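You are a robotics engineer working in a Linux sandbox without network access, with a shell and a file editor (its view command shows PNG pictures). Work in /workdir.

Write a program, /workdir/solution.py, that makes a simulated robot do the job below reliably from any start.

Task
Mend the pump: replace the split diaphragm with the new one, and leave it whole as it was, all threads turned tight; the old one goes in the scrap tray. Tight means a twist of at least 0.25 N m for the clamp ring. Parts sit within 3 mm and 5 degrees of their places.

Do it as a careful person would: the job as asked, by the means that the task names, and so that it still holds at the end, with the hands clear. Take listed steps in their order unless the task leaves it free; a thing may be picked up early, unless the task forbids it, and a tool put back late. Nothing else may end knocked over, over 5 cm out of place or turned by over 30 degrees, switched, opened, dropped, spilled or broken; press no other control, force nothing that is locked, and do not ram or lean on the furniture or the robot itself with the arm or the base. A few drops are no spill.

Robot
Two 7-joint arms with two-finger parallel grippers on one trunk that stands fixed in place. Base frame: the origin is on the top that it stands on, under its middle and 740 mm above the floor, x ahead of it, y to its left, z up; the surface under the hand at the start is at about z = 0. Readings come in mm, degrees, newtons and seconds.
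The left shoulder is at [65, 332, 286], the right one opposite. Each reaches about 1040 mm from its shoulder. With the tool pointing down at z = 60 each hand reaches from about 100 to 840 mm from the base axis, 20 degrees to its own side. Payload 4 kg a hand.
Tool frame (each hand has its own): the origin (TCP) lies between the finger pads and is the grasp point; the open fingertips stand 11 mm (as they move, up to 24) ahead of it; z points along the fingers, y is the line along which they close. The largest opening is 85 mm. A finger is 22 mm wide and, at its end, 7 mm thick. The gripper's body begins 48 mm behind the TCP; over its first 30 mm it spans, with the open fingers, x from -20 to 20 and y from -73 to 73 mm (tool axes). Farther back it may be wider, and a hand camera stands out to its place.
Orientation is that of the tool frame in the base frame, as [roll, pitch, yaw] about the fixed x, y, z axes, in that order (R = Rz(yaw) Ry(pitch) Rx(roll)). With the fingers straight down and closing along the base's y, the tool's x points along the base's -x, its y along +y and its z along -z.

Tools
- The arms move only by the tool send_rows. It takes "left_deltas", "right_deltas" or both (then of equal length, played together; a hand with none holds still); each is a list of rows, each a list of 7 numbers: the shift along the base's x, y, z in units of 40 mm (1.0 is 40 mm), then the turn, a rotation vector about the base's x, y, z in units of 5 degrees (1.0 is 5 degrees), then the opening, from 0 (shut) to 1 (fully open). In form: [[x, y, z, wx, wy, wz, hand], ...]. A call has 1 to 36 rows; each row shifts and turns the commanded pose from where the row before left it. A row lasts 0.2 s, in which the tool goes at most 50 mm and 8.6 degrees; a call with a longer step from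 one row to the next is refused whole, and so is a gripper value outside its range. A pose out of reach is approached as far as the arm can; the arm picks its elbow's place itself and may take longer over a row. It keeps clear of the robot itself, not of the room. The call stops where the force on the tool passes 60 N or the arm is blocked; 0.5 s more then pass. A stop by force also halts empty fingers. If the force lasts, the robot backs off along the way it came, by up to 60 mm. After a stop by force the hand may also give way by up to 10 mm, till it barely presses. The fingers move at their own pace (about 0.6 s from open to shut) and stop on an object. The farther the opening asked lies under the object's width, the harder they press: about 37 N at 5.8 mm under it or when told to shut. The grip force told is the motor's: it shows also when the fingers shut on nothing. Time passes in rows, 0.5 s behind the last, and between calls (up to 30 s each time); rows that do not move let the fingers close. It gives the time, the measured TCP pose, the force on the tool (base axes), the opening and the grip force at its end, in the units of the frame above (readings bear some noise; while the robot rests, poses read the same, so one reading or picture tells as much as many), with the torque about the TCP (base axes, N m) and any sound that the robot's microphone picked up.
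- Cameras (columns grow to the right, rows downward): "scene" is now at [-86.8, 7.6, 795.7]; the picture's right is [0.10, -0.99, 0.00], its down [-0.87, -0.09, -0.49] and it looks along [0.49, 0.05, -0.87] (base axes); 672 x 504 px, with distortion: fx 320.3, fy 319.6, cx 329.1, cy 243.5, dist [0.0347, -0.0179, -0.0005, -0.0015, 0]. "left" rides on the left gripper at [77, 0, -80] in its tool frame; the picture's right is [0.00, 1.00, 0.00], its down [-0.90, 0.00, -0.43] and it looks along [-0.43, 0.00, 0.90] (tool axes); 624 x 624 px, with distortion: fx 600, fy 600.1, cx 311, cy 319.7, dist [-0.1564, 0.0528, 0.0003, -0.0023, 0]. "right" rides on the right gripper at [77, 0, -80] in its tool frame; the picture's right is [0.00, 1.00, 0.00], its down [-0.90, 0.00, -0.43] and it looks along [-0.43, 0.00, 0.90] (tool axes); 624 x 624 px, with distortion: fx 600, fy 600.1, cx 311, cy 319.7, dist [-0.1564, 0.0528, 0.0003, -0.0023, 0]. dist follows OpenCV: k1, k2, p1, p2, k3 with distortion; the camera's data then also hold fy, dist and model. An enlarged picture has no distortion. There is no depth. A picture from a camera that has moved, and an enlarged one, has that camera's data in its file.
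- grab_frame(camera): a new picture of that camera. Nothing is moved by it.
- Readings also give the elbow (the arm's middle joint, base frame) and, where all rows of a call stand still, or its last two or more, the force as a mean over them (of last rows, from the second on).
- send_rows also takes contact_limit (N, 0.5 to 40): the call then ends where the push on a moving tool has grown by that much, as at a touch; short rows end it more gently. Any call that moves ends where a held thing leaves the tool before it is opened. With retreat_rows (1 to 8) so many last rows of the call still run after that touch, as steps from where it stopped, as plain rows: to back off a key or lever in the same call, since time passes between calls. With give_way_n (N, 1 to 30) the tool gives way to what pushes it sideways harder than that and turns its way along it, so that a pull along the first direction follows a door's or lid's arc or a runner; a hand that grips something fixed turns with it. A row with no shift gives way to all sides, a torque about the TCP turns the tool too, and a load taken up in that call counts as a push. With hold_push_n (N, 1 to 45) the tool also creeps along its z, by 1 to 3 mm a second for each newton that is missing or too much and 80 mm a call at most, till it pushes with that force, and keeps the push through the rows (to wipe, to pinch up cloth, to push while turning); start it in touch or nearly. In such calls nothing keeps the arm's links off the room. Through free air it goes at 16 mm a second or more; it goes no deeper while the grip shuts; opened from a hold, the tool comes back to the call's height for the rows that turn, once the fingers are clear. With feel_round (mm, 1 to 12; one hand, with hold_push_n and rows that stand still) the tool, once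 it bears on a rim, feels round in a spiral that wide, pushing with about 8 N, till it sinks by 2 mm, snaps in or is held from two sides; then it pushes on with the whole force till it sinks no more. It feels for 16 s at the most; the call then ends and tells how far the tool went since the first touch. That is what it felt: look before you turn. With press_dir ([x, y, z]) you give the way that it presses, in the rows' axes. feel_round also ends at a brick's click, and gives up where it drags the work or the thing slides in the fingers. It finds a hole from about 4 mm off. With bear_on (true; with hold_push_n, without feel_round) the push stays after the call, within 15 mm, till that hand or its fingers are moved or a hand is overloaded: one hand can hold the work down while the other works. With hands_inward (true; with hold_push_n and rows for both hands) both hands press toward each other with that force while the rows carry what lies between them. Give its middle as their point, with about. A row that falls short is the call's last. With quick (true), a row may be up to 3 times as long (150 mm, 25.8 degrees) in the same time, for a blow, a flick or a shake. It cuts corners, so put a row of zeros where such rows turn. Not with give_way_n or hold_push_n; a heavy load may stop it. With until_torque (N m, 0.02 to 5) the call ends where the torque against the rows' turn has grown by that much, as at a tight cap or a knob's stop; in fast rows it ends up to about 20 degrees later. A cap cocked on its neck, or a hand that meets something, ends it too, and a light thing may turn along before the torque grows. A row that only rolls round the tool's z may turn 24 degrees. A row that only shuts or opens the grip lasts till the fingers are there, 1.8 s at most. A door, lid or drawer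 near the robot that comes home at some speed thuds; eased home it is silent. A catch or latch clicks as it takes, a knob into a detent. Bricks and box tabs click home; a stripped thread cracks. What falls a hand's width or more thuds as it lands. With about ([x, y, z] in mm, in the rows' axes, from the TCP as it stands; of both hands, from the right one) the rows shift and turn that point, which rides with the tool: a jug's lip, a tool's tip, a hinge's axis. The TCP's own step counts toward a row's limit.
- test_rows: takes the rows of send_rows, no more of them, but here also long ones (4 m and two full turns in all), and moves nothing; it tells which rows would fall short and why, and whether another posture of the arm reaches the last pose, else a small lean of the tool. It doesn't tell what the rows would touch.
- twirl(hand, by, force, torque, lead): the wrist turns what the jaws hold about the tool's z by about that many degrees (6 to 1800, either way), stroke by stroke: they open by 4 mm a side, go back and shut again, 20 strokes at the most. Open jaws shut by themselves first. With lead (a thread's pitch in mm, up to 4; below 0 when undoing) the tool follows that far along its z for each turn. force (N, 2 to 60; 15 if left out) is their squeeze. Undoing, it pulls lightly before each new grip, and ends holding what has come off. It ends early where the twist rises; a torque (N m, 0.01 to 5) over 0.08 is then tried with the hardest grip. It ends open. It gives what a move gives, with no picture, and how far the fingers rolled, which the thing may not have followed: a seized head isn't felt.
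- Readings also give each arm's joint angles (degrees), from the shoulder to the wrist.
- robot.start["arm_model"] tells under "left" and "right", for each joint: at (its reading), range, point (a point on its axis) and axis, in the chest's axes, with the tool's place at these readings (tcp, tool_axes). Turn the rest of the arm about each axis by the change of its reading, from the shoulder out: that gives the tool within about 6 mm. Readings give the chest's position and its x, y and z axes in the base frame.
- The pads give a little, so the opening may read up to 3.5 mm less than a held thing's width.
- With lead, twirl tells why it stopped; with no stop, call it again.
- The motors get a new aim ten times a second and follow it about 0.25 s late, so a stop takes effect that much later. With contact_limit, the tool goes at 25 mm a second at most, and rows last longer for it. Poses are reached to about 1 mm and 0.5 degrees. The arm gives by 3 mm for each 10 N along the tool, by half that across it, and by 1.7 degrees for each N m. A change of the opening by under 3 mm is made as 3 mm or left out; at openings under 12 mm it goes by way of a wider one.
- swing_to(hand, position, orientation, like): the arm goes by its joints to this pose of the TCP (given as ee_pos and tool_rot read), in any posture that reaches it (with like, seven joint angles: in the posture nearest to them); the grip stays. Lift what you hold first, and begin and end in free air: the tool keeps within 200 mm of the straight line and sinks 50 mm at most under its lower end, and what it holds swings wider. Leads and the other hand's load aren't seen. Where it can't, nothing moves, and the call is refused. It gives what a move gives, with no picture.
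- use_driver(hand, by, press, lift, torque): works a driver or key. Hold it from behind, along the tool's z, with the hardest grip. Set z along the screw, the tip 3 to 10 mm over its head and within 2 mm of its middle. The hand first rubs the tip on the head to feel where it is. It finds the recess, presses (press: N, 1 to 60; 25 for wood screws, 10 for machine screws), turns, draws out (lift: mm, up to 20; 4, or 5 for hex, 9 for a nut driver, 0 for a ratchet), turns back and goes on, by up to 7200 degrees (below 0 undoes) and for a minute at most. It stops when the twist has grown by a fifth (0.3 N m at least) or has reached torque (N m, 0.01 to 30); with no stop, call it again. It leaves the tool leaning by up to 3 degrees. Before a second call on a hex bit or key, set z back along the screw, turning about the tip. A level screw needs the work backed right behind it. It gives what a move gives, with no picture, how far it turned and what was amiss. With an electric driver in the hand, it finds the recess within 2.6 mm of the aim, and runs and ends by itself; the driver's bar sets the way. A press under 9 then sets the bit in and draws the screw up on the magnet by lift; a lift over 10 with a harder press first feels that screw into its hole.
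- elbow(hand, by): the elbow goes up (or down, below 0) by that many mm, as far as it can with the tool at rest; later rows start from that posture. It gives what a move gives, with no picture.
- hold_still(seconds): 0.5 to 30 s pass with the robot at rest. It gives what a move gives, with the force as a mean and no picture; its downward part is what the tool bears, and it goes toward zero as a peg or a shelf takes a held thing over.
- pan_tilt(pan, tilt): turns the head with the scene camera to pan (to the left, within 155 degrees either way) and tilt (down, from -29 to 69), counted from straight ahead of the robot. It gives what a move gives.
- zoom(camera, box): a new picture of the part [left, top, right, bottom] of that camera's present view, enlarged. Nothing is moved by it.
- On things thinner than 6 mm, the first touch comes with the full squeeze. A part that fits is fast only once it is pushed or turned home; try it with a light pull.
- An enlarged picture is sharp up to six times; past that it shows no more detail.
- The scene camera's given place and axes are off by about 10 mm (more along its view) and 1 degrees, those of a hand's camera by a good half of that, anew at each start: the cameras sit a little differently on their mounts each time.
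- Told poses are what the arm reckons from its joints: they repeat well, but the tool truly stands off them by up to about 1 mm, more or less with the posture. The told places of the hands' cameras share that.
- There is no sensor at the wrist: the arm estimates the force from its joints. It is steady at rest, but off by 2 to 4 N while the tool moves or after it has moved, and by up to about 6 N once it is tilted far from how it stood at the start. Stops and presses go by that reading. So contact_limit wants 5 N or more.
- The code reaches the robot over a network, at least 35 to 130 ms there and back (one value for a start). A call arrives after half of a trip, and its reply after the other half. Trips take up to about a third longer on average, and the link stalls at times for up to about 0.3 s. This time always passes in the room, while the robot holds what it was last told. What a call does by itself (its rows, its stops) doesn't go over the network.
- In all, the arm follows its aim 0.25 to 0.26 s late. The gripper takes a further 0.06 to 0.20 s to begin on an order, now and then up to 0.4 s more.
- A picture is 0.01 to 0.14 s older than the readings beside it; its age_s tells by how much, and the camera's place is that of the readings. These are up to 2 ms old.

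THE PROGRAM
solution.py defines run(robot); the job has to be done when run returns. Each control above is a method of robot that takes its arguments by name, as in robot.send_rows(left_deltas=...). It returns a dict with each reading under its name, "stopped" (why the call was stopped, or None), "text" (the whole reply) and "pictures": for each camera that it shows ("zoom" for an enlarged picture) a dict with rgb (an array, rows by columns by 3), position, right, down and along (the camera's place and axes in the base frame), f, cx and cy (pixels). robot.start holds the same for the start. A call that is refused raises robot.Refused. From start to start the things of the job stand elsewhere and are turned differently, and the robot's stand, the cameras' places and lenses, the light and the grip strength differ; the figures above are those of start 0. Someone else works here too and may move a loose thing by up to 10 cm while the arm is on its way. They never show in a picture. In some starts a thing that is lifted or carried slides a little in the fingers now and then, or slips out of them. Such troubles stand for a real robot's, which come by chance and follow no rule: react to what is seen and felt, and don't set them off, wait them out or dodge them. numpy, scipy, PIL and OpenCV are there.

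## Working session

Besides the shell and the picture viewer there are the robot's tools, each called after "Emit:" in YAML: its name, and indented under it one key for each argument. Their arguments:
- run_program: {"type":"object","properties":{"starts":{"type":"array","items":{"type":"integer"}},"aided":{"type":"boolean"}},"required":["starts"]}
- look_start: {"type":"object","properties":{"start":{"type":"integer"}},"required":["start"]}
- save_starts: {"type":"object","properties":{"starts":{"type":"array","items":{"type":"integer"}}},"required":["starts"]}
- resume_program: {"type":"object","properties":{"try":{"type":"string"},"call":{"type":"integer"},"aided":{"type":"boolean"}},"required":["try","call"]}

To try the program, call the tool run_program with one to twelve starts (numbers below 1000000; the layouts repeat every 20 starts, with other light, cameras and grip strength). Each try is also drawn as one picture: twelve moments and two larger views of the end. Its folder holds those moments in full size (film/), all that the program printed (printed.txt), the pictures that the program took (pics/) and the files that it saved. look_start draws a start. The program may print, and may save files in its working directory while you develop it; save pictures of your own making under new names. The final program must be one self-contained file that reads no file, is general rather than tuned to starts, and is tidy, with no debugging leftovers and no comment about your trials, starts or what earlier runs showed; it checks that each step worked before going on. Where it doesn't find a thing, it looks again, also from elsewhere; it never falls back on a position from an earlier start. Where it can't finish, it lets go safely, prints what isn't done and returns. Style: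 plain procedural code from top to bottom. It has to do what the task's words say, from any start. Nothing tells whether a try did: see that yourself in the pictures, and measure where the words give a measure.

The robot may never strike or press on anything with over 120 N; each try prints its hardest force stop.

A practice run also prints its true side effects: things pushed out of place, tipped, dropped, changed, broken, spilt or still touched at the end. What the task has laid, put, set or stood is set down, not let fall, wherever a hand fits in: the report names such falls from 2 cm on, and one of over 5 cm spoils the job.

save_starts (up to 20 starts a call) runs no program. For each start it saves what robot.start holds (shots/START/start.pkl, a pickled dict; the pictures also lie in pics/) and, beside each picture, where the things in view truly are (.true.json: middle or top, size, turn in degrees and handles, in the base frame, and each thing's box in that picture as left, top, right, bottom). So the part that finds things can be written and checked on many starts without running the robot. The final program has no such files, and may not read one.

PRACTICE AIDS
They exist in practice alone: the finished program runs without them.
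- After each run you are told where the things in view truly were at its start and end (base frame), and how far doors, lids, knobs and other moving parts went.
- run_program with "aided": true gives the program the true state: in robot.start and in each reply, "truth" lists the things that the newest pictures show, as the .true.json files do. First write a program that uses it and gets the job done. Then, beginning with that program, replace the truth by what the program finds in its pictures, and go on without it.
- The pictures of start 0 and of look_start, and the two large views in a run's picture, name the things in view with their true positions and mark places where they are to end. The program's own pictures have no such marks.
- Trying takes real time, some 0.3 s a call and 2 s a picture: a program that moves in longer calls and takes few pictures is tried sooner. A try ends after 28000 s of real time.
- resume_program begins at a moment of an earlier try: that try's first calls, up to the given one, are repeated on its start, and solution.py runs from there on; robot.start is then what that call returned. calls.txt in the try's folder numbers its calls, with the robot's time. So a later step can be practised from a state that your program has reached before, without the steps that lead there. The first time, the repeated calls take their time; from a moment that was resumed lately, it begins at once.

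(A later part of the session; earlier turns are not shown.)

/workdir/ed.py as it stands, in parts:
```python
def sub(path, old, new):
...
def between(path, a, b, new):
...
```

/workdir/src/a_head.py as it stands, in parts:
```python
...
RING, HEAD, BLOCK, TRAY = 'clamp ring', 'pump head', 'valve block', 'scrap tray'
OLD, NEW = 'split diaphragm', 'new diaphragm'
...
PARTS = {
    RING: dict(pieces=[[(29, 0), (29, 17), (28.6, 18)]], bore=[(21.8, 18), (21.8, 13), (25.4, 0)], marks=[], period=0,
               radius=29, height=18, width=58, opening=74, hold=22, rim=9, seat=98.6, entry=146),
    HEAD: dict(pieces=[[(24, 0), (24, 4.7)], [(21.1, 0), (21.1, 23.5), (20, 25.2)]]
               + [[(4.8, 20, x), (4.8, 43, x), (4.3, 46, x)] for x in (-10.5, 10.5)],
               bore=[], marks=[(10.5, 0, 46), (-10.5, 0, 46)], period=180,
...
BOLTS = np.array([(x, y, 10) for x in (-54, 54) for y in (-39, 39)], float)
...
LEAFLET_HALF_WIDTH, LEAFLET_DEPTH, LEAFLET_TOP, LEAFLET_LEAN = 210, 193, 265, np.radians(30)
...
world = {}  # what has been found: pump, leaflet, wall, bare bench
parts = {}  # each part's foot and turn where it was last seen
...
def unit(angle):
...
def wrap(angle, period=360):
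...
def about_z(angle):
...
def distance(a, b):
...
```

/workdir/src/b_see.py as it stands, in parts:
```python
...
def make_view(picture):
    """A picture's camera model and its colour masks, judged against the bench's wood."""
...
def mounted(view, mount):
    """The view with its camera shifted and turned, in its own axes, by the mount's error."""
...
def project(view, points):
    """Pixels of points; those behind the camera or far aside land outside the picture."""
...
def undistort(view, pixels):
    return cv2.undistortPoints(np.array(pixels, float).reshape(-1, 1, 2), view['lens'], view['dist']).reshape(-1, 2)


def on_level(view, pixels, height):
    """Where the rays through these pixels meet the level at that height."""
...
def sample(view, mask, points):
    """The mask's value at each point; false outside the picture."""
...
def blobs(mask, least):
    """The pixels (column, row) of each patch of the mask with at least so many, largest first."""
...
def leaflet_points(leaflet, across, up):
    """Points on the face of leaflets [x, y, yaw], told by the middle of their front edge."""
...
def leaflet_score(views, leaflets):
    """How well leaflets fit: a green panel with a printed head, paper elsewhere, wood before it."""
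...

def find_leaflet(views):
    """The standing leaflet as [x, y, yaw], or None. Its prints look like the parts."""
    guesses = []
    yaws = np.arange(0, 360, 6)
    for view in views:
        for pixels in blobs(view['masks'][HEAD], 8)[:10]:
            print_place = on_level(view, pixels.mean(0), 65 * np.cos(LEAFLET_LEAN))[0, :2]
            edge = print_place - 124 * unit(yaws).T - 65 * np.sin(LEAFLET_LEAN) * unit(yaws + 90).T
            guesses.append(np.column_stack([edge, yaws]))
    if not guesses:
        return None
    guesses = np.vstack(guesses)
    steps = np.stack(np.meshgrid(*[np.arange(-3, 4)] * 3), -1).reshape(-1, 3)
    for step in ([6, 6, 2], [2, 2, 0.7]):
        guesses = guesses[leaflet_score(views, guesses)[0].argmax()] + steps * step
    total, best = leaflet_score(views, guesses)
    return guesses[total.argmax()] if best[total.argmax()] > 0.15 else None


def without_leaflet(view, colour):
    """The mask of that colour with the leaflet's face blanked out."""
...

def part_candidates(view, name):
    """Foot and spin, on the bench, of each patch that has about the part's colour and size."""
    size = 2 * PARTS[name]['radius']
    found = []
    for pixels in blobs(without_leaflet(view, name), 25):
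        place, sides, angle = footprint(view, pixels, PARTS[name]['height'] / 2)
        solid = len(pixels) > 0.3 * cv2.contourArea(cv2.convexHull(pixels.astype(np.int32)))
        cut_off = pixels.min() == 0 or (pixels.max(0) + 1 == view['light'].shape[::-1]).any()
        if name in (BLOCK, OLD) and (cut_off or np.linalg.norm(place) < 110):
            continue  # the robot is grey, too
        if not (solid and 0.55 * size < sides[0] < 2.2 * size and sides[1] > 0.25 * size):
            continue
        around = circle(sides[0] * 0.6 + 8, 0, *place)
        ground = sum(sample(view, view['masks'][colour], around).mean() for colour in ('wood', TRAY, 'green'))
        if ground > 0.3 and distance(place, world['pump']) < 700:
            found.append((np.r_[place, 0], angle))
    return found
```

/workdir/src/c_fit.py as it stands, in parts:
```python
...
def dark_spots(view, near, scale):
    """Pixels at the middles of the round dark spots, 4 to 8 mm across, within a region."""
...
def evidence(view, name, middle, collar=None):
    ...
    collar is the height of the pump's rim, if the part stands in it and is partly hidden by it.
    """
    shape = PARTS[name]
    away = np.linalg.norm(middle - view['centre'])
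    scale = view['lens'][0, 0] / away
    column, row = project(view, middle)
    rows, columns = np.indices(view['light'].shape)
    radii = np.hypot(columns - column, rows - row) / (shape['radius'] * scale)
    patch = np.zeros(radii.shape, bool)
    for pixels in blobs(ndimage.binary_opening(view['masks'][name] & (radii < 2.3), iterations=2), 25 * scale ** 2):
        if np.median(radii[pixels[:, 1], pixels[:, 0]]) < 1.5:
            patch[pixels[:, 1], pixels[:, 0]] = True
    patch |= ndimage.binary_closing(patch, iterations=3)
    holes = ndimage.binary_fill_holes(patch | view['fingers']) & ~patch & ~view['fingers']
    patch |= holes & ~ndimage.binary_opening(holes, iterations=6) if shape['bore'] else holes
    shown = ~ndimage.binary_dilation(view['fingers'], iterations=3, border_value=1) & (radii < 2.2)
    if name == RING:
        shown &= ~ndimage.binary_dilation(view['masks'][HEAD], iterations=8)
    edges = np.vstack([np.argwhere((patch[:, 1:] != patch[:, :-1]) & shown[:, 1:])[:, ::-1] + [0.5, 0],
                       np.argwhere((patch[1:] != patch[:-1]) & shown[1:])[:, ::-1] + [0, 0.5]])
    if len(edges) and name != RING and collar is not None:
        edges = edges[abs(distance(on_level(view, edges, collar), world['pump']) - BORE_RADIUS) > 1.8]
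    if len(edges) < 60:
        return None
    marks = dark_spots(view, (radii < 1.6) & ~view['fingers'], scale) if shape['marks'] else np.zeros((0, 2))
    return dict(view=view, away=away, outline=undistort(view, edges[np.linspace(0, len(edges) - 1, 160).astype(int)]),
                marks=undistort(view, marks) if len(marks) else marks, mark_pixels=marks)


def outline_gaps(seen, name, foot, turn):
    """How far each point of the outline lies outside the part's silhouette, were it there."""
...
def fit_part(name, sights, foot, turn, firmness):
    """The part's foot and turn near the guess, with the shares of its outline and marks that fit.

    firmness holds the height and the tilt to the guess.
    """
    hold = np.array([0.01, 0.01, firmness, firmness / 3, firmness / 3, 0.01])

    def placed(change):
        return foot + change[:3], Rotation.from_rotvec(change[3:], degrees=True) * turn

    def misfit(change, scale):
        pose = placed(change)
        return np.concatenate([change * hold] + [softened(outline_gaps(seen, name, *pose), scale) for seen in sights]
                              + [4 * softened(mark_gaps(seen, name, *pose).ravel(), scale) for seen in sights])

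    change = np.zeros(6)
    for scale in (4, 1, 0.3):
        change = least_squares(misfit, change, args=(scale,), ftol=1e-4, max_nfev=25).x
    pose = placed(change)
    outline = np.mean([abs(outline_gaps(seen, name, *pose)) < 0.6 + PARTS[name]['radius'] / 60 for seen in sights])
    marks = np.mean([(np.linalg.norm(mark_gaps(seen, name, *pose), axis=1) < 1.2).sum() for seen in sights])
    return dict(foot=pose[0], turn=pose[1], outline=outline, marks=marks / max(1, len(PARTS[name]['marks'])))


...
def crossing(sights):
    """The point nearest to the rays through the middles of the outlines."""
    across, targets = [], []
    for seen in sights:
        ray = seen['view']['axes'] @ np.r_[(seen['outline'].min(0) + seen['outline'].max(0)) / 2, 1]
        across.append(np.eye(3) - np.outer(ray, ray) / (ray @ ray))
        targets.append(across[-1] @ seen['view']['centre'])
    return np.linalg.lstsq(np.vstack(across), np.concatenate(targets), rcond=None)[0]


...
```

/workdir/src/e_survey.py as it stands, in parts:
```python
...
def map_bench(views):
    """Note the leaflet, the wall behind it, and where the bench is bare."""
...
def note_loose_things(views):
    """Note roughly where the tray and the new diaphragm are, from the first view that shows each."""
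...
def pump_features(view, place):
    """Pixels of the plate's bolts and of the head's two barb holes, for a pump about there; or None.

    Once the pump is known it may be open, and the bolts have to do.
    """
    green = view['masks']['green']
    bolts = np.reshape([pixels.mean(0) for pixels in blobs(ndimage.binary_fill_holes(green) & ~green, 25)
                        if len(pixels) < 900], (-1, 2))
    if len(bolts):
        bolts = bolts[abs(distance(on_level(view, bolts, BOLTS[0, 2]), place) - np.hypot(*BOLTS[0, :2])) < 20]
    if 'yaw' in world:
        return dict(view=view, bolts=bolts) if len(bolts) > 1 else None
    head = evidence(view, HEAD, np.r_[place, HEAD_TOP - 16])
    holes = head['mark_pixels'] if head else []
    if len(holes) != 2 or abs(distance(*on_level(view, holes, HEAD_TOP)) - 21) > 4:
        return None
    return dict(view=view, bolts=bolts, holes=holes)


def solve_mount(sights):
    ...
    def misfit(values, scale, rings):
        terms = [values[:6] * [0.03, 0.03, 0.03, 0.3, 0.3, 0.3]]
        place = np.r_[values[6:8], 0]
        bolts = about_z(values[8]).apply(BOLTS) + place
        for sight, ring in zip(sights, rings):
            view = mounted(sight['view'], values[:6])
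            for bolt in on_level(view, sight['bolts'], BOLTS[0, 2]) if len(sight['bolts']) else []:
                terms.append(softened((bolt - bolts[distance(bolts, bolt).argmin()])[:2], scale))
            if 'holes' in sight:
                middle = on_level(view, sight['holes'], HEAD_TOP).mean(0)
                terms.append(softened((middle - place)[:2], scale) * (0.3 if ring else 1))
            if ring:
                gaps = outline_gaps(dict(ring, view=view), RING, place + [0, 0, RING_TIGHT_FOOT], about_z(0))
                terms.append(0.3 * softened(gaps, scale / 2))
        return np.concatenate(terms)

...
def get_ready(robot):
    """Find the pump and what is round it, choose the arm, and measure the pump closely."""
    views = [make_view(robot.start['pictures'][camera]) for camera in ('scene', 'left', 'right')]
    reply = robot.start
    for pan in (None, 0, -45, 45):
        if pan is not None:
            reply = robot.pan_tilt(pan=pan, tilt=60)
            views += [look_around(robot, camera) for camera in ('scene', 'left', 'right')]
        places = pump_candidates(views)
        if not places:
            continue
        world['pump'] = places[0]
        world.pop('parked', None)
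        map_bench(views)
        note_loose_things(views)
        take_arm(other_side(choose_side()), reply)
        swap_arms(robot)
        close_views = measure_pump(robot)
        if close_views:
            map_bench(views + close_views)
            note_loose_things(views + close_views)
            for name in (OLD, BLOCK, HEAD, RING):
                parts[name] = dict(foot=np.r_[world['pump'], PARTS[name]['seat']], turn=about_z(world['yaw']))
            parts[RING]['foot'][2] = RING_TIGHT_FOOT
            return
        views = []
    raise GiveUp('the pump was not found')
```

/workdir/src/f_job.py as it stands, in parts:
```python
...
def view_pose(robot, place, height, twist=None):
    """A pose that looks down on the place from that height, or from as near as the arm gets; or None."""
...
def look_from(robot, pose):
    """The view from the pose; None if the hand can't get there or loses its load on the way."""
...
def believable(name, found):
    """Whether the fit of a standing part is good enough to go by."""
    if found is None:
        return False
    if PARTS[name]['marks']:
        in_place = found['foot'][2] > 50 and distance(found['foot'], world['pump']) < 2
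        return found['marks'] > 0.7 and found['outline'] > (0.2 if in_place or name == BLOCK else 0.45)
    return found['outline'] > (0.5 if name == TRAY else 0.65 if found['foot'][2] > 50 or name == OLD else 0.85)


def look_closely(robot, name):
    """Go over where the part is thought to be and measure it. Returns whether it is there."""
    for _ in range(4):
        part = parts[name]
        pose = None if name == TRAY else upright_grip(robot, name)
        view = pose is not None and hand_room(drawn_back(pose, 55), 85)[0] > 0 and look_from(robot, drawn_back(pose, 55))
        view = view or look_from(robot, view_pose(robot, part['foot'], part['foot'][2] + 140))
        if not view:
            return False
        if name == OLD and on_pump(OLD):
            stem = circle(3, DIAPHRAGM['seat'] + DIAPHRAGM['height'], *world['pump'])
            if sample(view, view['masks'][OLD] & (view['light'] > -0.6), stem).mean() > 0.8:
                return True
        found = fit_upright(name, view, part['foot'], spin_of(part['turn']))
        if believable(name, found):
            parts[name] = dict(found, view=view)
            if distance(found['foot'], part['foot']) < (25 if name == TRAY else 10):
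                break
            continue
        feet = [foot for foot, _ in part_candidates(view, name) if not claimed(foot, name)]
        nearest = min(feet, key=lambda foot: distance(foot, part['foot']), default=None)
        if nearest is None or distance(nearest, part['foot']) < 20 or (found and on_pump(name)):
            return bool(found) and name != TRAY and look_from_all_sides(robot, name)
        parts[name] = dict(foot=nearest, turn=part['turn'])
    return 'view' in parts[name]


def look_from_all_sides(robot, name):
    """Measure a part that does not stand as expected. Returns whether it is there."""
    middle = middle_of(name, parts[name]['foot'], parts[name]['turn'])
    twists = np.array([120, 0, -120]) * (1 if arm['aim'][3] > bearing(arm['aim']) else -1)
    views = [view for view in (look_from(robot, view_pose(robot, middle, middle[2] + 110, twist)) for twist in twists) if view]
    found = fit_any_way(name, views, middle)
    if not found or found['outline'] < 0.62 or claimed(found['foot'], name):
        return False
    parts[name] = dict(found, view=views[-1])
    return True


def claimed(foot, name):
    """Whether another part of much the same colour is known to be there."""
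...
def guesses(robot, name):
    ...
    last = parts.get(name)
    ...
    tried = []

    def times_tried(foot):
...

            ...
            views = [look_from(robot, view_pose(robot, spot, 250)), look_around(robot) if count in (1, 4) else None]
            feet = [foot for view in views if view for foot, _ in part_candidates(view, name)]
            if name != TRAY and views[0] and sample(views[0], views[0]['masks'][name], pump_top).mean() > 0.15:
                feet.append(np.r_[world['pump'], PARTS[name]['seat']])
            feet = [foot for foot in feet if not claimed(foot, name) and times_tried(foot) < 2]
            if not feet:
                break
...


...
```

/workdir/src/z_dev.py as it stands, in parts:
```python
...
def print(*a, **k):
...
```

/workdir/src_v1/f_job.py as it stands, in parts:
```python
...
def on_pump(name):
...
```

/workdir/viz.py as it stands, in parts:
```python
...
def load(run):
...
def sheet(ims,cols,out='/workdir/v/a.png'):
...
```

View /workdir/v/a.png

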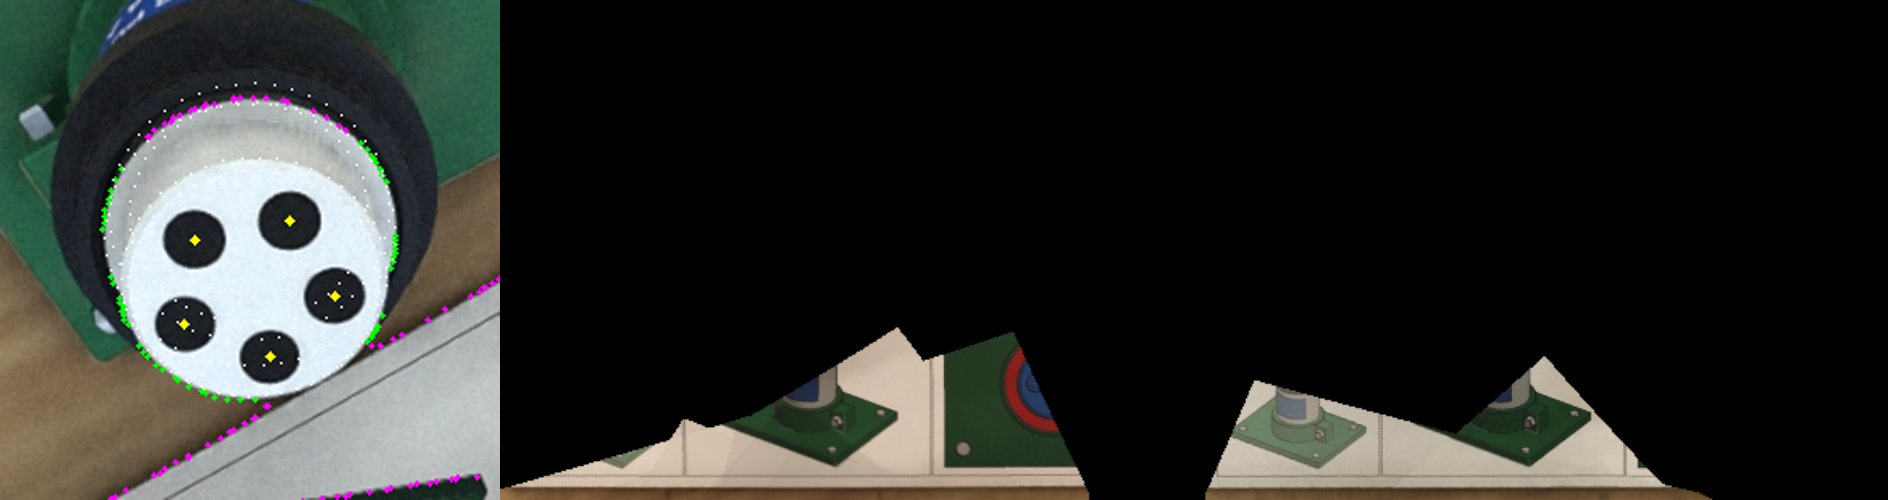

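```bash
cd /workdir; cp -r src src_v3; cat > p1.py <<'E'
from ed import *
between(B,"def find_leaflet(views):","def part_candidates(view, name):",'''def border_score(views, leaflets):
    """How well the leaflets' lower and side edges part paper from wood."""
    score = 0
    for inward in (1, -1):
        depths = inward * np.array([3, 8, 18, 40])
        border = [(t, depth) for t in range(-180, 181, 40) for depth in depths]
        border += [(side * (LEAFLET_HALF_WIDTH - depth), h) for side in (-1, 1) for h in (30, 80, 130) for depth in depths]
        points = leaflet_points(leaflets, *np.array(border, float).T)
        for view in views:
            paper, wood = (sample(view, view['masks'][colour], points).mean(-1) for colour in (BLOCK, 'wood'))
            score = score + inward * (paper - wood)
    return score


def find_leaflet(views):
    """The standing leaflet as [x, y, yaw], or None. Its prints look like the parts."""
    guesses = [np.zeros((0, 3))]
    yaws = np.arange(0, 360, 6)
    for view in views:
        for pixels in blobs(view['masks'][HEAD], 8)[:10]:
            print_place = on_level(view, pixels.mean(0), 65 * np.cos(LEAFLET_LEAN))[0, :2]
            edge = print_place - 124 * unit(yaws).T - 65 * np.sin(LEAFLET_LEAN) * unit(yaws + 90).T
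            clear_of_pump = ((edge - world['pump']) * unit(yaws + 90).T).sum(1) > 20
            guesses.append(np.column_stack([edge, yaws])[clear_of_pump & (distance(print_place, world['pump']) > 70)])
    guesses = np.vstack(guesses)
    if not len(guesses):
        return None
    steps = np.stack(np.meshgrid(*[[0, -1, 1, -2, 2, -3, 3]] * 3), -1).reshape(-1, 3)
    for step in ([6, 6, 2], [2, 2, 0.7]):
        guesses = guesses[leaflet_score(views, guesses)[0].argmax()] + steps * step
    total, best = leaflet_score(views, guesses)
    if best[total.argmax()] < 0.15:
        return None
    leaflet = guesses[total.argmax()]
    for step in ([10, 10, 3], [5, 5, 1.5], [2, 2, 0.6]):
        leaflet = leaflet + steps[(border_score(views, leaflet + steps * step) - 0.002 * abs(steps).sum(1)).argmax()] * step
    return leaflet


def leaflet_mask(view):
    """The pixels that the leaflet's face covers, with a small margin."""
    mask = np.zeros(view['light'].shape, np.uint8)
    if world.get('leaflet') is not None:
        across, up = np.meshgrid(np.arange(-215, 216, 10.0), np.arange(-4, 317, 10.0))
        points = leaflet_points(world['leaflet'], across.ravel(), up.ravel())
        pixels = project(view, points)[(points - view['centre']) @ view['axes'][:, 2] > 20]
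        pixels = pixels[(abs(pixels - view['lens'][:2, 2]) < 450).all(1)]
        if len(pixels) > 2:
            cv2.fillConvexPoly(mask, cv2.convexHull(pixels.astype(np.int32)), 1)
    return mask > 0


''')
sub(B,"blobs(without_leaflet(view, name), 25)","blobs(view['masks'][name] & ~leaflet_mask(view), 25)")
sub(C,"""    patch = np.zeros(radii.shape, bool)
    for pixels in blobs(ndimage.binary_opening(view['masks'][name] & (radii < 2.3), iterations=2), 25 * scale ** 2):""",
"""    hidden = view['fingers'] | leaflet_mask(view) if name in (BLOCK, OLD) else view['fingers']  # these don't show on paper
    patch = np.zeros(radii.shape, bool)
    for pixels in blobs(ndimage.binary_opening(view['masks'][name] & ~hidden & (radii < 2.3), iterations=2), 25 * scale ** 2):""")
sub(C,"ndimage.binary_fill_holes(patch | view['fingers']) & ~patch & ~view['fingers']","ndimage.binary_fill_holes(patch | hidden) & ~patch & ~hidden")
sub(C,"~ndimage.binary_dilation(view['fingers'], iterations=3, border_value=1)","~ndimage.binary_dilation(hidden, iterations=3, border_value=1)")
E
cat ed.py; python3 p1.py
cat > t17.py <<'E'
from viz import *
import json,time
D=pickle.load(open('leafdata.pkl','rb'))
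out=[]
for run,d in list(D.items())[int(sys.argv[1])::int(sys.argv[2])]:
    vs=[]
    for c in ('scene','left','right'):
        j=json.load(open(f'runs/{run}/pics/000_{c}.json')); j['rgb']=cv2.imread(f'runs/{run}/pics/000_{c}.png')[:,:,::-1]; vs.append(make_view(j))
    world.clear(); world['pump']=d['pump']; true=d['true']
    err=lambda f: np.full(3,np.nan) if f is None else np.r_[about_z(-true[2]).apply(np.r_[f[:2]-true[:2],0])[:2],wrap(f[2]-true[2])].round()
    f0=find_leaflet(vs); t=time.time()
    f=find_leaflet(vs+[mounted(make_view(dict(p,rgb=cv2.imdecode(png,1))),d['mount']) for p,png in d['close']])
    out.append(np.r_[err(f0),err(f)])
    if not (abs(err(f)).max()<=6 and abs(err(f0)).max()<20): print(run,err(f0),err(f),round(time.time()-t,1))
out=np.array(out); print(np.nanmean(out,0),np.nanstd(out,0))
E
(python3 t17.py 0 2 > v/o1.txt & python3 t17.py 1 2 > v/o2.txt; wait); cat v/o1.txt v/o2.txt
```

```text
def sub(path, old, new):
    s=open(path).read()
    assert s.count(old)==1, (path, old[:60], s.count(old))
    open(path,'w').write(s.replace(old,new))
def between(path, a, b, new):
    s=open(path).read()
    i=s.index(a); j=s.index(b,i)
    open(path,'w').write(s[:i]+new+s[j:])
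A,B,C,D,E,F,Z=[f'/workdir/src/{n}.py' for n in ('a_head','b_see','c_fit','d_move','e_survey','f_job','z_dev')]
015_start1 [-4. -5. -1.] [12.  2. -1.] 0.4
015_start15 [ 8.  2. -1.] [11.  1. -0.] 0.3
015_start6 [ 2. -1.  0.] [-16.  -1.   0.] 0.3
016_start29 [-6. 23. -0.] [ 4.  5. -0.] 0.3
016_start33 [ 3.  4. -2.] [ 8.  1. -0.] 0.3
016_start35 [-2.  9. -0.] [-11.   1.  -0.] 0.3
019_start26 [-51.   3.   0.] [-4.  2. -0.] 0.3
019_start31 [-16.  -7.  -0.] [-9.  3. -0.] 0.3
020_start31 [-16.  -7.  -0.] [-9.  3. -0.] 0.3
022_start201 [ 1. -8. -0.] [-7.  1. -1.] 0.3
022_start208 [12.  3. -1.] [10.  3. -1.] 0.3
023_start206 [-24.  18.   1.] [-10.  -3.  -1.] 0.3
023_start212 [5. 5. 1.] [12.  3.  1.] 0.3
023_start216 [-7. 16.  0.] [-20.   1.  -1.] 0.3
023_start218 [-25.   4.  -2.] [-18.   2.   0.] 0.3
024_start211 [11.  3.  0.] [9. 2. 0.] 0.3
024_start231 [-23.   5.  -3.] [-5.  4. -1.] 0.3
024_start234 [-7. -2.  2.] [26.  1.  1.] 0.3
024_start243 [ -7. -26.   0.] [-8.  0. -0.] 0.3
025_start300 [ -6. -23.   1.] [ -5. -12.   1.] 0.3
025_start304 [-40. -17.   1.] [-28.   2.   0.] 0.3
025_start306 [nan nan nan] [-2.  0.  0.] 0.3
[-4.4 -0.4 -0.1 -0.6  0.8 -0. ] [12.8  9.2  1.   9.9  2.9  0.8]
015_start4 [-15. -18.  -2.] [-16.   2.   0.] 0.3
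016_start36 [-13.  -3.  -2.] [-7.  3. -1.] 0.3
016_start38 [-31.  33.   1.] [0. 0. 0.] 0.3
019_start21 [-11.   1.  -0.] [24.  1. -0.] 0.3
020_start26 [-51.   3.   0.] [-11.   1.   0.] 0.3
020_start39 [15. -1. -1.] [18.  1. -0.] 0.3
022_start202 [ 8. -0.  1.] [8. 1. 0.] 0.3
022_start204 [nan nan nan] [nan nan nan] 0.1
022_start207 [-7.  4. -1.] [-7.  4. -0.] 0.3
022_start212 [5. 5. 1.] [12.  3.  1.] 0.3
022_start26 [-51.   3.   0.] [-4.  1.  0.] 0.3
023_start211 [11.  3.  0.] [9. 2. 0.] 0.3
023_start215 [-15.  10.   0.] [-9.  0.  0.] 0.3
023_start219 [-4. 36.  1.] [ 3.  3. -0.] 0.3
023_start226 [-40.  -6.  -1.] [-2. -1. -0.] 0.3
024_start219 [-4. 36.  1.] [ 8.  3. -0.] 0.3
024_start232 [ -0. -21.   0.] [-3. -6.  0.] 0.3
024_start239 [-22. -12.   2.] [14.  0. -0.] 0.3
025_start301 [ 2. -4.  0.] [15.  1. -1.] 0.3
025_start305 [-5. -0. -1.] [-7. -0. -0.] 0.3
025_start307 [10.  4. -0.] [11.  2. -0.] 0.3
025_start309 [  5. -22.   0.] [ 5.  1. -0.] 0.3
[-6.9  1.4 -0.2  0.7  0.4 -0.1] [14.6 12.2  1.   8.3  2.6  0.5]
```

```bash
cd /workdir; cat > p1.py <<'E'
from ed import *
sub(B,"""        leaflet = leaflet + steps[(border_score(views, leaflet + steps * step) - 0.002 * abs(steps).sum(1)).argmax()] * step
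""","""        guesses = leaflet + steps * step
        leaflet = guesses[(leaflet_score(views, guesses)[0] + border_score(views, guesses)).argmax()]
""")
E
python3 p1.py; (python3 t17.py 0 2 > v/o1.txt & python3 t17.py 1 2 > v/o2.txt; wait); cat v/o1.txt v/o2.txt
cat > t15.py <<'E'
from viz import *
import json
D=pickle.load(open('leafdata.pkl','rb')); run='022_start204'; d=D[run]
vs=[];ims=[]
for c in ('scene','left','right'):
    j=json.load(open(f'runs/{run}/pics/000_{c}.json')); j['rgb']=cv2.imread(f'runs/{run}/pics/000_{c}.png')[:,:,::-1]; vs.append(make_view(j)); ims.append(cv2.resize(j['rgb'][:,:,::-1],(500,400)))
print([leaflet_score([v],d['true'][None])[0]*100 for v in vs])
sheet(ims,3)
E
python3 t15.py
```

```text
015_start15 [12.  1. -1.] [11.  1. -0.] 0.4
016_start29 [-6. 25.  0.] [ 1.  2. -1.] 0.4
016_start33 [43. 33.  2.] [ 8.  1. -0.] 0.4
016_start35 [-23. -16.  -1.] [-7.  1. -0.] 0.4
019_start26 [-51.   3.   0.] [-6.  2. -0.] 0.4
019_start31 [-12.  -8.  -0.] [-12.  -3.  -2.] 0.4
020_start28 [16. -9. -0.] [17. -1. -1.] 0.4
020_start31 [-12.  -8.  -0.] [-12.  -3.  -2.] 0.4
022_start203 [13. -1. -0.] [11.  2.  0.] 0.4
022_start208 [11.  4. -0.] [12.  2. -0.] 0.4
023_start212 [13.  6.  2.] [11.  3.  0.] 0.4
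023_start218 [-12.   6.   1.] [-15.   4.   1.] 0.4
023_start220 [8. 3. 1.] [7. 3. 1.] 0.4
024_start231 [-19.   7.  -2.] [-20.   4.  -1.] 0.4
024_start243 [ -7. -24.  -0.] [-8.  0. -0.] 0.3
025_start300 [ -2. -21.   1.] [ 10. -11.   0.] 0.4
025_start304 [-11. -17.   1.] [-28.   2.   0.] 0.3
025_start306 [nan nan nan] [-2.  0.  0.] 0.3
025_start308 [19. 17.  0.] [13.  7.  2.] 0.3
025_start310 [10.  5. -1.] [10.  5. -1.] 0.3
[ 1.4  0.7  0.3  1.1  0.8 -0. ] [14.  10.9  1.   9.1  3.   0.8]
015_start12 [ 9. -1.  0.] [ 9. -1.  1.] 0.4
015_start8 [ 8. -3. -1.] [16.  1. -1.] 0.3
016_start30 [-7.  6. -1.] [-10.   3.  -1.] 0.3
016_start38 [ 5. 34.  1.] [0. 0. 0.] 0.4
019_start21 [27.  1.  0.] [22.  1. -0.] 0.4
019_start24 [10.  1.  0.] [10.  1.  0.] 0.3
019_start30 [-7.  6. -1.] [-10.   3.  -1.] 0.3
020_start26 [-51.   3.   0.] [-8.  1.  0.] 0.4
020_start30 [-7.  6. -1.] [-10.   3.  -1.] 0.3
020_start39 [-9.  1.  1.] [-7.  2.  1.] 0.3
022_start204 [nan nan nan] [nan nan nan] 0.1
022_start212 [13.  6.  2.] [11.  3.  0.] 0.4
022_start26 [-51.   3.   0.] [-5.  2.  0.] 0.4
023_start215 [-20.  11.   1.] [-9.  0.  0.] 0.3
023_start219 [-2. 35.  1.] [8. 2. 0.] 0.3
023_start226 [-38.  -6.  -1.] [-2. -1. -0.] 0.3
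024_start219 [-2. 35.  1.] [9. 2. 0.] 0.3
024_start232 [ -5. -20.   1.] [-3. -6.  0.] 0.4
024_start239 [-22. -14.   1.] [-19. -12.   2.] 0.3
025_start301 [14. -4.  0.] [15.  1. -1.] 0.4
025_start307 [12.  5.  0.] [11.  2.  0.] 0.4
025_start309 [  7. -21.   1.] [ 5. -4.  0.] 0.3
[-2.7  2.2  0.2  0.7 -0.1  0.1] [15.9 12.   0.8  8.3  3.3  0.6]
[array([0.4]), array([0.]), array([0.4])]
```

```bash
cd /workdir; cat > p1.py <<'E'
from ed import *
sub(B,"""        leaflet = guesses[(leaflet_score(views, guesses)[0] + border_score(views, guesses)).argmax()]
""","""        leaflet = guesses[(border_score(views, guesses) - 0.002 * abs(steps).sum(1)).argmax()]
""")
sub(E,"""            map_bench(views + close_views)
            note_loose_things(views + close_views)
""","""            views += close_views
            map_bench(views)
            for twist in (-130, -45, 45, 130):
                if world['leaflet'] is None:
                    views += filter(None, [look_from(robot, view_pose(robot, world['pump'], 330, twist))])
                    map_bench(views)
            note_loose_things(views)
""")
sub(F,"""        return found['marks'] > 0.7 and found['outline'] > (0.2 if in_place or name == BLOCK else 0.45)
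""","""        least = 0 if name == BLOCK and found['marks'] > 0.9 else 0.2 if in_place or name == BLOCK else 0.45
        return found['marks'] > 0.7 and found['outline'] > least
""")
sub(F,"""            return bool(found) and name != TRAY and look_from_all_sides(robot, name)
""","""            return (bool(found) or on_pump(name)) and name != TRAY and look_from_all_sides(robot, name)
""")
sub(F,"""    if not found or found['outline'] < 0.62 or claimed(found['foot'], name):
""","""    if not found or found['outline'] < 0.62 or (found['marks'] < 0.7 and claimed(found['foot'], name)):
""")
sub(F,"""            feet = [foot for view in views if view for foot, _ in part_candidates(view, name)]
""","""            feet = [foot for view in views if view for foot, _ in part_candidates(view, name) if not claimed(foot, name)]
""")
sub(F,"""            feet = [foot for foot in feet if not claimed(foot, name) and times_tried(foot) < 2]
""","""            feet = [foot for foot in feet if times_tried(foot) < 2]
""")
E
python3 p1.py; cat t5.py; grep -n "on_pump(OLD)" -A4 src/f_job.py
```

```text
from viz import *
import glob,time,collections
R=collections.defaultdict(list)
for d in sorted(glob.glob(sys.argv[1])):
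    run=d.split('/')[1]; seen=collections.Counter()
    for i,e in enumerate(load(run)):
        if e['stack'][-4:-2]!=['look_closely','look_from'] and e['stack'][-3:-1]!=['look_closely','look_from'] and 'look_closely' not in e['stack'][-3:]: continue
        if 'look_from_all_sides' in e['stack']: continue
        e,rgb,view,T=restore(run,i)
        names=[n for n in parts if np.linalg.norm(drawn_back(np.r_[parts[n]['foot']+[0,0,PARTS[n].get('hold',85)],arm['aim'][3:]],55)[:3]-arm['aim'][:3])<(3 if n!=TRAY else 70) and n in T and 'centre' in T[n] and T[n]['tilt']<5 and np.linalg.norm(tfoot(T[n])-parts[n]['foot'])<15]
        for n in names:
            P=parts[n]['foot'][2]>50; seen[n,P]+=1
            if seen[n,P]>3 or (n==OLD and P): continue
            f=fit_upright(n,view,parts[n]['foot'],spin_of(parts[n]['turn']))
            R[n,P].append((round(float(f['outline']),2),round(float(f['marks']),1),run[-2:],i) if f else (0,0,run[-2:],i))
            if f and n==OLD: parts[n]=dict(f,view=view); R['in tray',0].append((in_tray(n),0,run[-2:],i))
    load.__globals__['_cache'].clear()
for k,v in R.items(): print(k,len(v),sorted(v)[:4],sorted(v,key=lambda x:x[1])[:2] if k[0] in (HEAD,BLOCK) else '')
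138:        if name == OLD and on_pump(OLD):
139-            stem = circle(3, DIAPHRAGM['seat'] + DIAPHRAGM['height'], *world['pump'])
140-            if sample(view, view['masks'][OLD] & (view['light'] > -0.6), stem).mean() > 0.8:
141-                return True
142-        found = fit_upright(name, view, part['foot'], spin_of(part['turn']))
```

```bash
cd /workdir; cat > p1.py <<'E'
from ed import *
sub(C,"""    if len(edges) < 60:
        return None
    marks = dark_spots(view, (radii < 1.6) & ~view['fingers'], scale) if shape['marks'] else np.zeros((0, 2))
    return dict(view=view, away=away, outline=undistort(view, edges[np.linspace(0, len(edges) - 1, 160).astype(int)]),
                marks=undistort(view, marks) if len(marks) else marks, mark_pixels=marks)
""","""    edges = edges[np.linspace(0, len(edges) - 1, 160 if len(edges) > 60 else 0).astype(int)]
    marks = dark_spots(view, (radii < 1.6) & ~view['fingers'], scale) if shape['marks'] else np.zeros((0, 2))
    if not len(edges) and len(marks) < 3:
        return None
    return dict(view=view, away=away, outline=undistort(view, edges), marks=undistort(view, marks), mark_pixels=marks)
""")
sub(B,"""    return cv2.undistortPoints(np.array(pixels, float).reshape(-1, 1, 2), view['lens'], view['dist']).reshape(-1, 2)
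""","""    if not len(pixels):
        return np.zeros((0, 2))
    return cv2.undistortPoints(np.array(pixels, float).reshape(-1, 1, 2), view['lens'], view['dist']).reshape(-1, 2)
""")
sub(C,"    if len(edges) and name != RING and collar is not None:","    if name != RING and collar is not None:")
sub(C,"""    outline = np.mean([abs(outline_gaps(seen, name, *pose)) < 0.6 + PARTS[name]['radius'] / 60 for seen in sights])
""","""    gaps = np.concatenate([outline_gaps(seen, name, *pose) for seen in sights])
    outline = np.sum(abs(gaps) < 0.6 + PARTS[name]['radius'] / 60) / max(1, len(gaps))
""")
sub(C,"""        ray = seen['view']['axes'] @ np.r_[(seen['outline'].min(0) + seen['outline'].max(0)) / 2, 1]
""","""        points = seen['outline'] if len(seen['outline']) else seen['marks']
        ray = seen['view']['axes'] @ np.r_[(points.min(0) + points.max(0)) / 2, 1]
""")
sub(F,"""        least = 0 if name == BLOCK and found['marks'] > 0.9 else 0.2 if in_place or name == BLOCK else 0.45
        return found['marks'] > 0.7 and found['outline'] > least
""","""        least = 0 if name == BLOCK and found['marks'] > 0.9 else 0.2 if in_place or name == BLOCK else 0.45
        return found['marks'] > 0.7 and found['outline'] >= least
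""")
sub(E,"""    if len(bolts):
        bolts = bolts[abs(distance(on_level(view, bolts, BOLTS[0, 2]), place) - np.hypot(*BOLTS[0, :2])) < 20]
""","""    bolts = bolts[abs(distance(on_level(view, bolts, BOLTS[0, 2]), place) - np.hypot(*BOLTS[0, :2])) < 20]
""")
sub(E,"on_level(view, sight['bolts'], BOLTS[0, 2]) if len(sight['bolts']) else []:","on_level(view, sight['bolts'], BOLTS[0, 2]):")
E
python3 p1.py; cat t13.py; (python3 t5.py 'runs/025_start30[0-57-9]' > v/o1.txt 2>&1 & python3 t13.py 'runs/025*' > v/o2.txt 2>&1; wait); cat v/o1.txt v/o2.txt | cut -c1-250
```

```text
from viz import *
import glob,collections
R=collections.defaultdict(list)
for pat in sys.argv[1:]:
  for d in sorted(glob.glob(pat)):
    run=d.split('/')[1]
    for i,e in enumerate(load(run)):
        if 'check_load' not in e['stack']: continue
        e,rgb,view,T=restore(run,i); n=arm['held']
        fits=[]; old=fit_part
        def fp(*a): r=old(*a); fits.append(r); return r
        check_load.__globals__['fit_part']=fp
        ok=check_load(_R(dict(e['pic'],rgb=rgb),'x') if 0 else type('R',(),{'grab_frame':lambda s,camera:{'pictures':{camera:dict(e['pic'],rgb=rgb)}}})())
        check_load.__globals__['fit_part']=old
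        err=middle_of(n,*load_pose())-T[n]['centre'] if n in T else np.zeros(3)
        R[n].append((round(float(fits[0]['outline']),2),round(float(fits[0]['marks']),1),round(float(fits[1]['outline']),2),bool(ok),round(float(np.linalg.norm(err)),1),run[:3]+run[9:],i))
    load.__globals__['_cache'].clear()
for k,v in R.items(): print(k,len(v),'fails',sum(not x[3] for x in v),'\n  ',sorted(v)[:4],'\n  ',sorted(v,key=lambda x:-x[4])[:2])
('clamp ring', np.True_) 27 [(0.91, 0.0, '07', 7), (0.92, 0.0, '00', 31), (0.93, 0.0, '08', 7), (0.94, 0.0, '01', 7)] 
('clamp ring', np.False_) 18 [(0.97, 0.0, '08', 8), (0.97, 0.0, '08', 26), (0.98, 0.0, '03', 25), (0.99, 0.0, '00', 8)] 
('pump head', np.True_) 27 [(0.58, 1.0, '08', 29), (0.59, 1.0, '02', 28), (0.59, 1.0, '05', 28), (0.59, 1.0, '07', 28)] [(1.0, 1.0, '00', 9), (1.0, 1.0, '00', 25)]
('pump head', np.False_) 18 [(1.0, 1.0, '00', 10), (1.0, 1.0, '00', 23), (1.0, 1.0, '01', 10), (1.0, 1.0, '01', 22)] [(1.0, 1.0, '00', 10), (1.0, 1.0, '00', 23)]
('valve block', np.True_) 18 [(1.0, 1.0, '00', 11), (1.0, 1.0, '00', 22), (1.0, 1.0, '01', 11), (1.0, 1.0, '01', 21)] [(1.0, 1.0, '00', 11), (1.0, 1.0, '00', 22)]
('valve block', np.False_) 18 [(0.73, 1.0, '08', 12), (0.74, 1.0, '08', 20), (0.74, 1.0, '09', 20), (0.78, 1.0, '01', 19)] [(0.89, 1.0, '00', 12), (0.9, 1.0, '00', 20)]
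('scrap tray', np.False_) 14 [(0.73, 0.0, '03', 14), (0.79, 0.0, '02', 14), (0.83, 0.0, '05', 14), (0.89, 0.0, '09', 15)] 
('split diaphragm', np.False_) 9 [(0.84, 0.0, '04', 15), (0.93, 0.0, '01', 15), (1.0, 0.0, '00', 15), (1.0, 0.0, '02', 15)] 
('in tray', 0) 9 [(np.True_, 0, '00', 15), (np.True_, 0, '01', 15), (np.True_, 0, '02', 15), (np.True_, 0, '03', 15)] 
('new diaphragm', np.False_) 11 [(1.0, 0.0, '00', 17), (1.0, 0.0, '01', 16), (1.0, 0.0, '02', 16), (1.0, 0.0, '03', 16)] 
('new diaphragm', np.True_) 18 [(0, 0, '00', 28), (0, 0, '01', 27), (0, 0, '02', 27), (0, 0, '03', 27)] 
new diaphragm 11 fails 0 
   [(0.86, 0.0, 1.0, True, 1.2, '025309', 18), (1.0, 0.0, 1.0, True, 0.1, '025307', 17), (1.0, 0.0, 1.0, True, 0.2, '025303', 17), (1.0, 0.0, 1.0, True, 0.3, '025301', 17)] 
   [(0.86, 0.0, 1.0, True, 1.2, '025309', 18), (1.0, 0.0, 1.0, True, 1.1, '025300', 18)]
valve block 11 fails 0 
   [(0.64, 1.0, 0.66, True, 2.2, '025309', 21), (0.78, 1.0, 0.82, True, 0.4, '025311', 20), (0.79, 1.0, 0.82, True, 0.2, '025303', 20), (0.8, 1.0, 0.82, True, 0.7, '025308', 21)] 
   [(0.64, 1.0, 0.66, True, 2.2, '025309', 21), (1.0, 1.0, 1.0, True, 1.3, '025300', 21)]
pump head 11 fails 0 
   [(0.98, 1.0, 0.98, True, 0.9, '025310', 24), (0.99, 0.0, 1.0, True, 1.6, '025309', 24), (1.0, 0.0, 1.0, True, 0.6, '025311', 23), (1.0, 0.5, 1.0, True, 1.0, '025300', 24)] 
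   [(0.99, 0.0, 1.0, True, 1.6, '025309', 24), (1.0, 1.0, 1.0, True, 1.3, '025303', 23)]
clamp ring 11 fails 0 
   [(0.93, 0.0, 0.93, True, 1.7, '025309', 27), (0.95, 0.0, 0.95, True, 0.6, '025311', 26), (0.97, 0.0, 0.97, True, 0.9, '025305', 26), (0.99, 0.0, 0.99, True, 0.3, '025307', 26)] 
   [(0.93, 0.0, 0.93, True, 1.7, '025309', 27), (1.0, 0.0, 1.0, True, 1.4, '025310', 27)]
```

```bash
cd /workdir; ./build.sh f_job.py z_dev.py; python3 -c "import solution" ; rm -f dev.txt
```

```text
1656 ../solution.py
```

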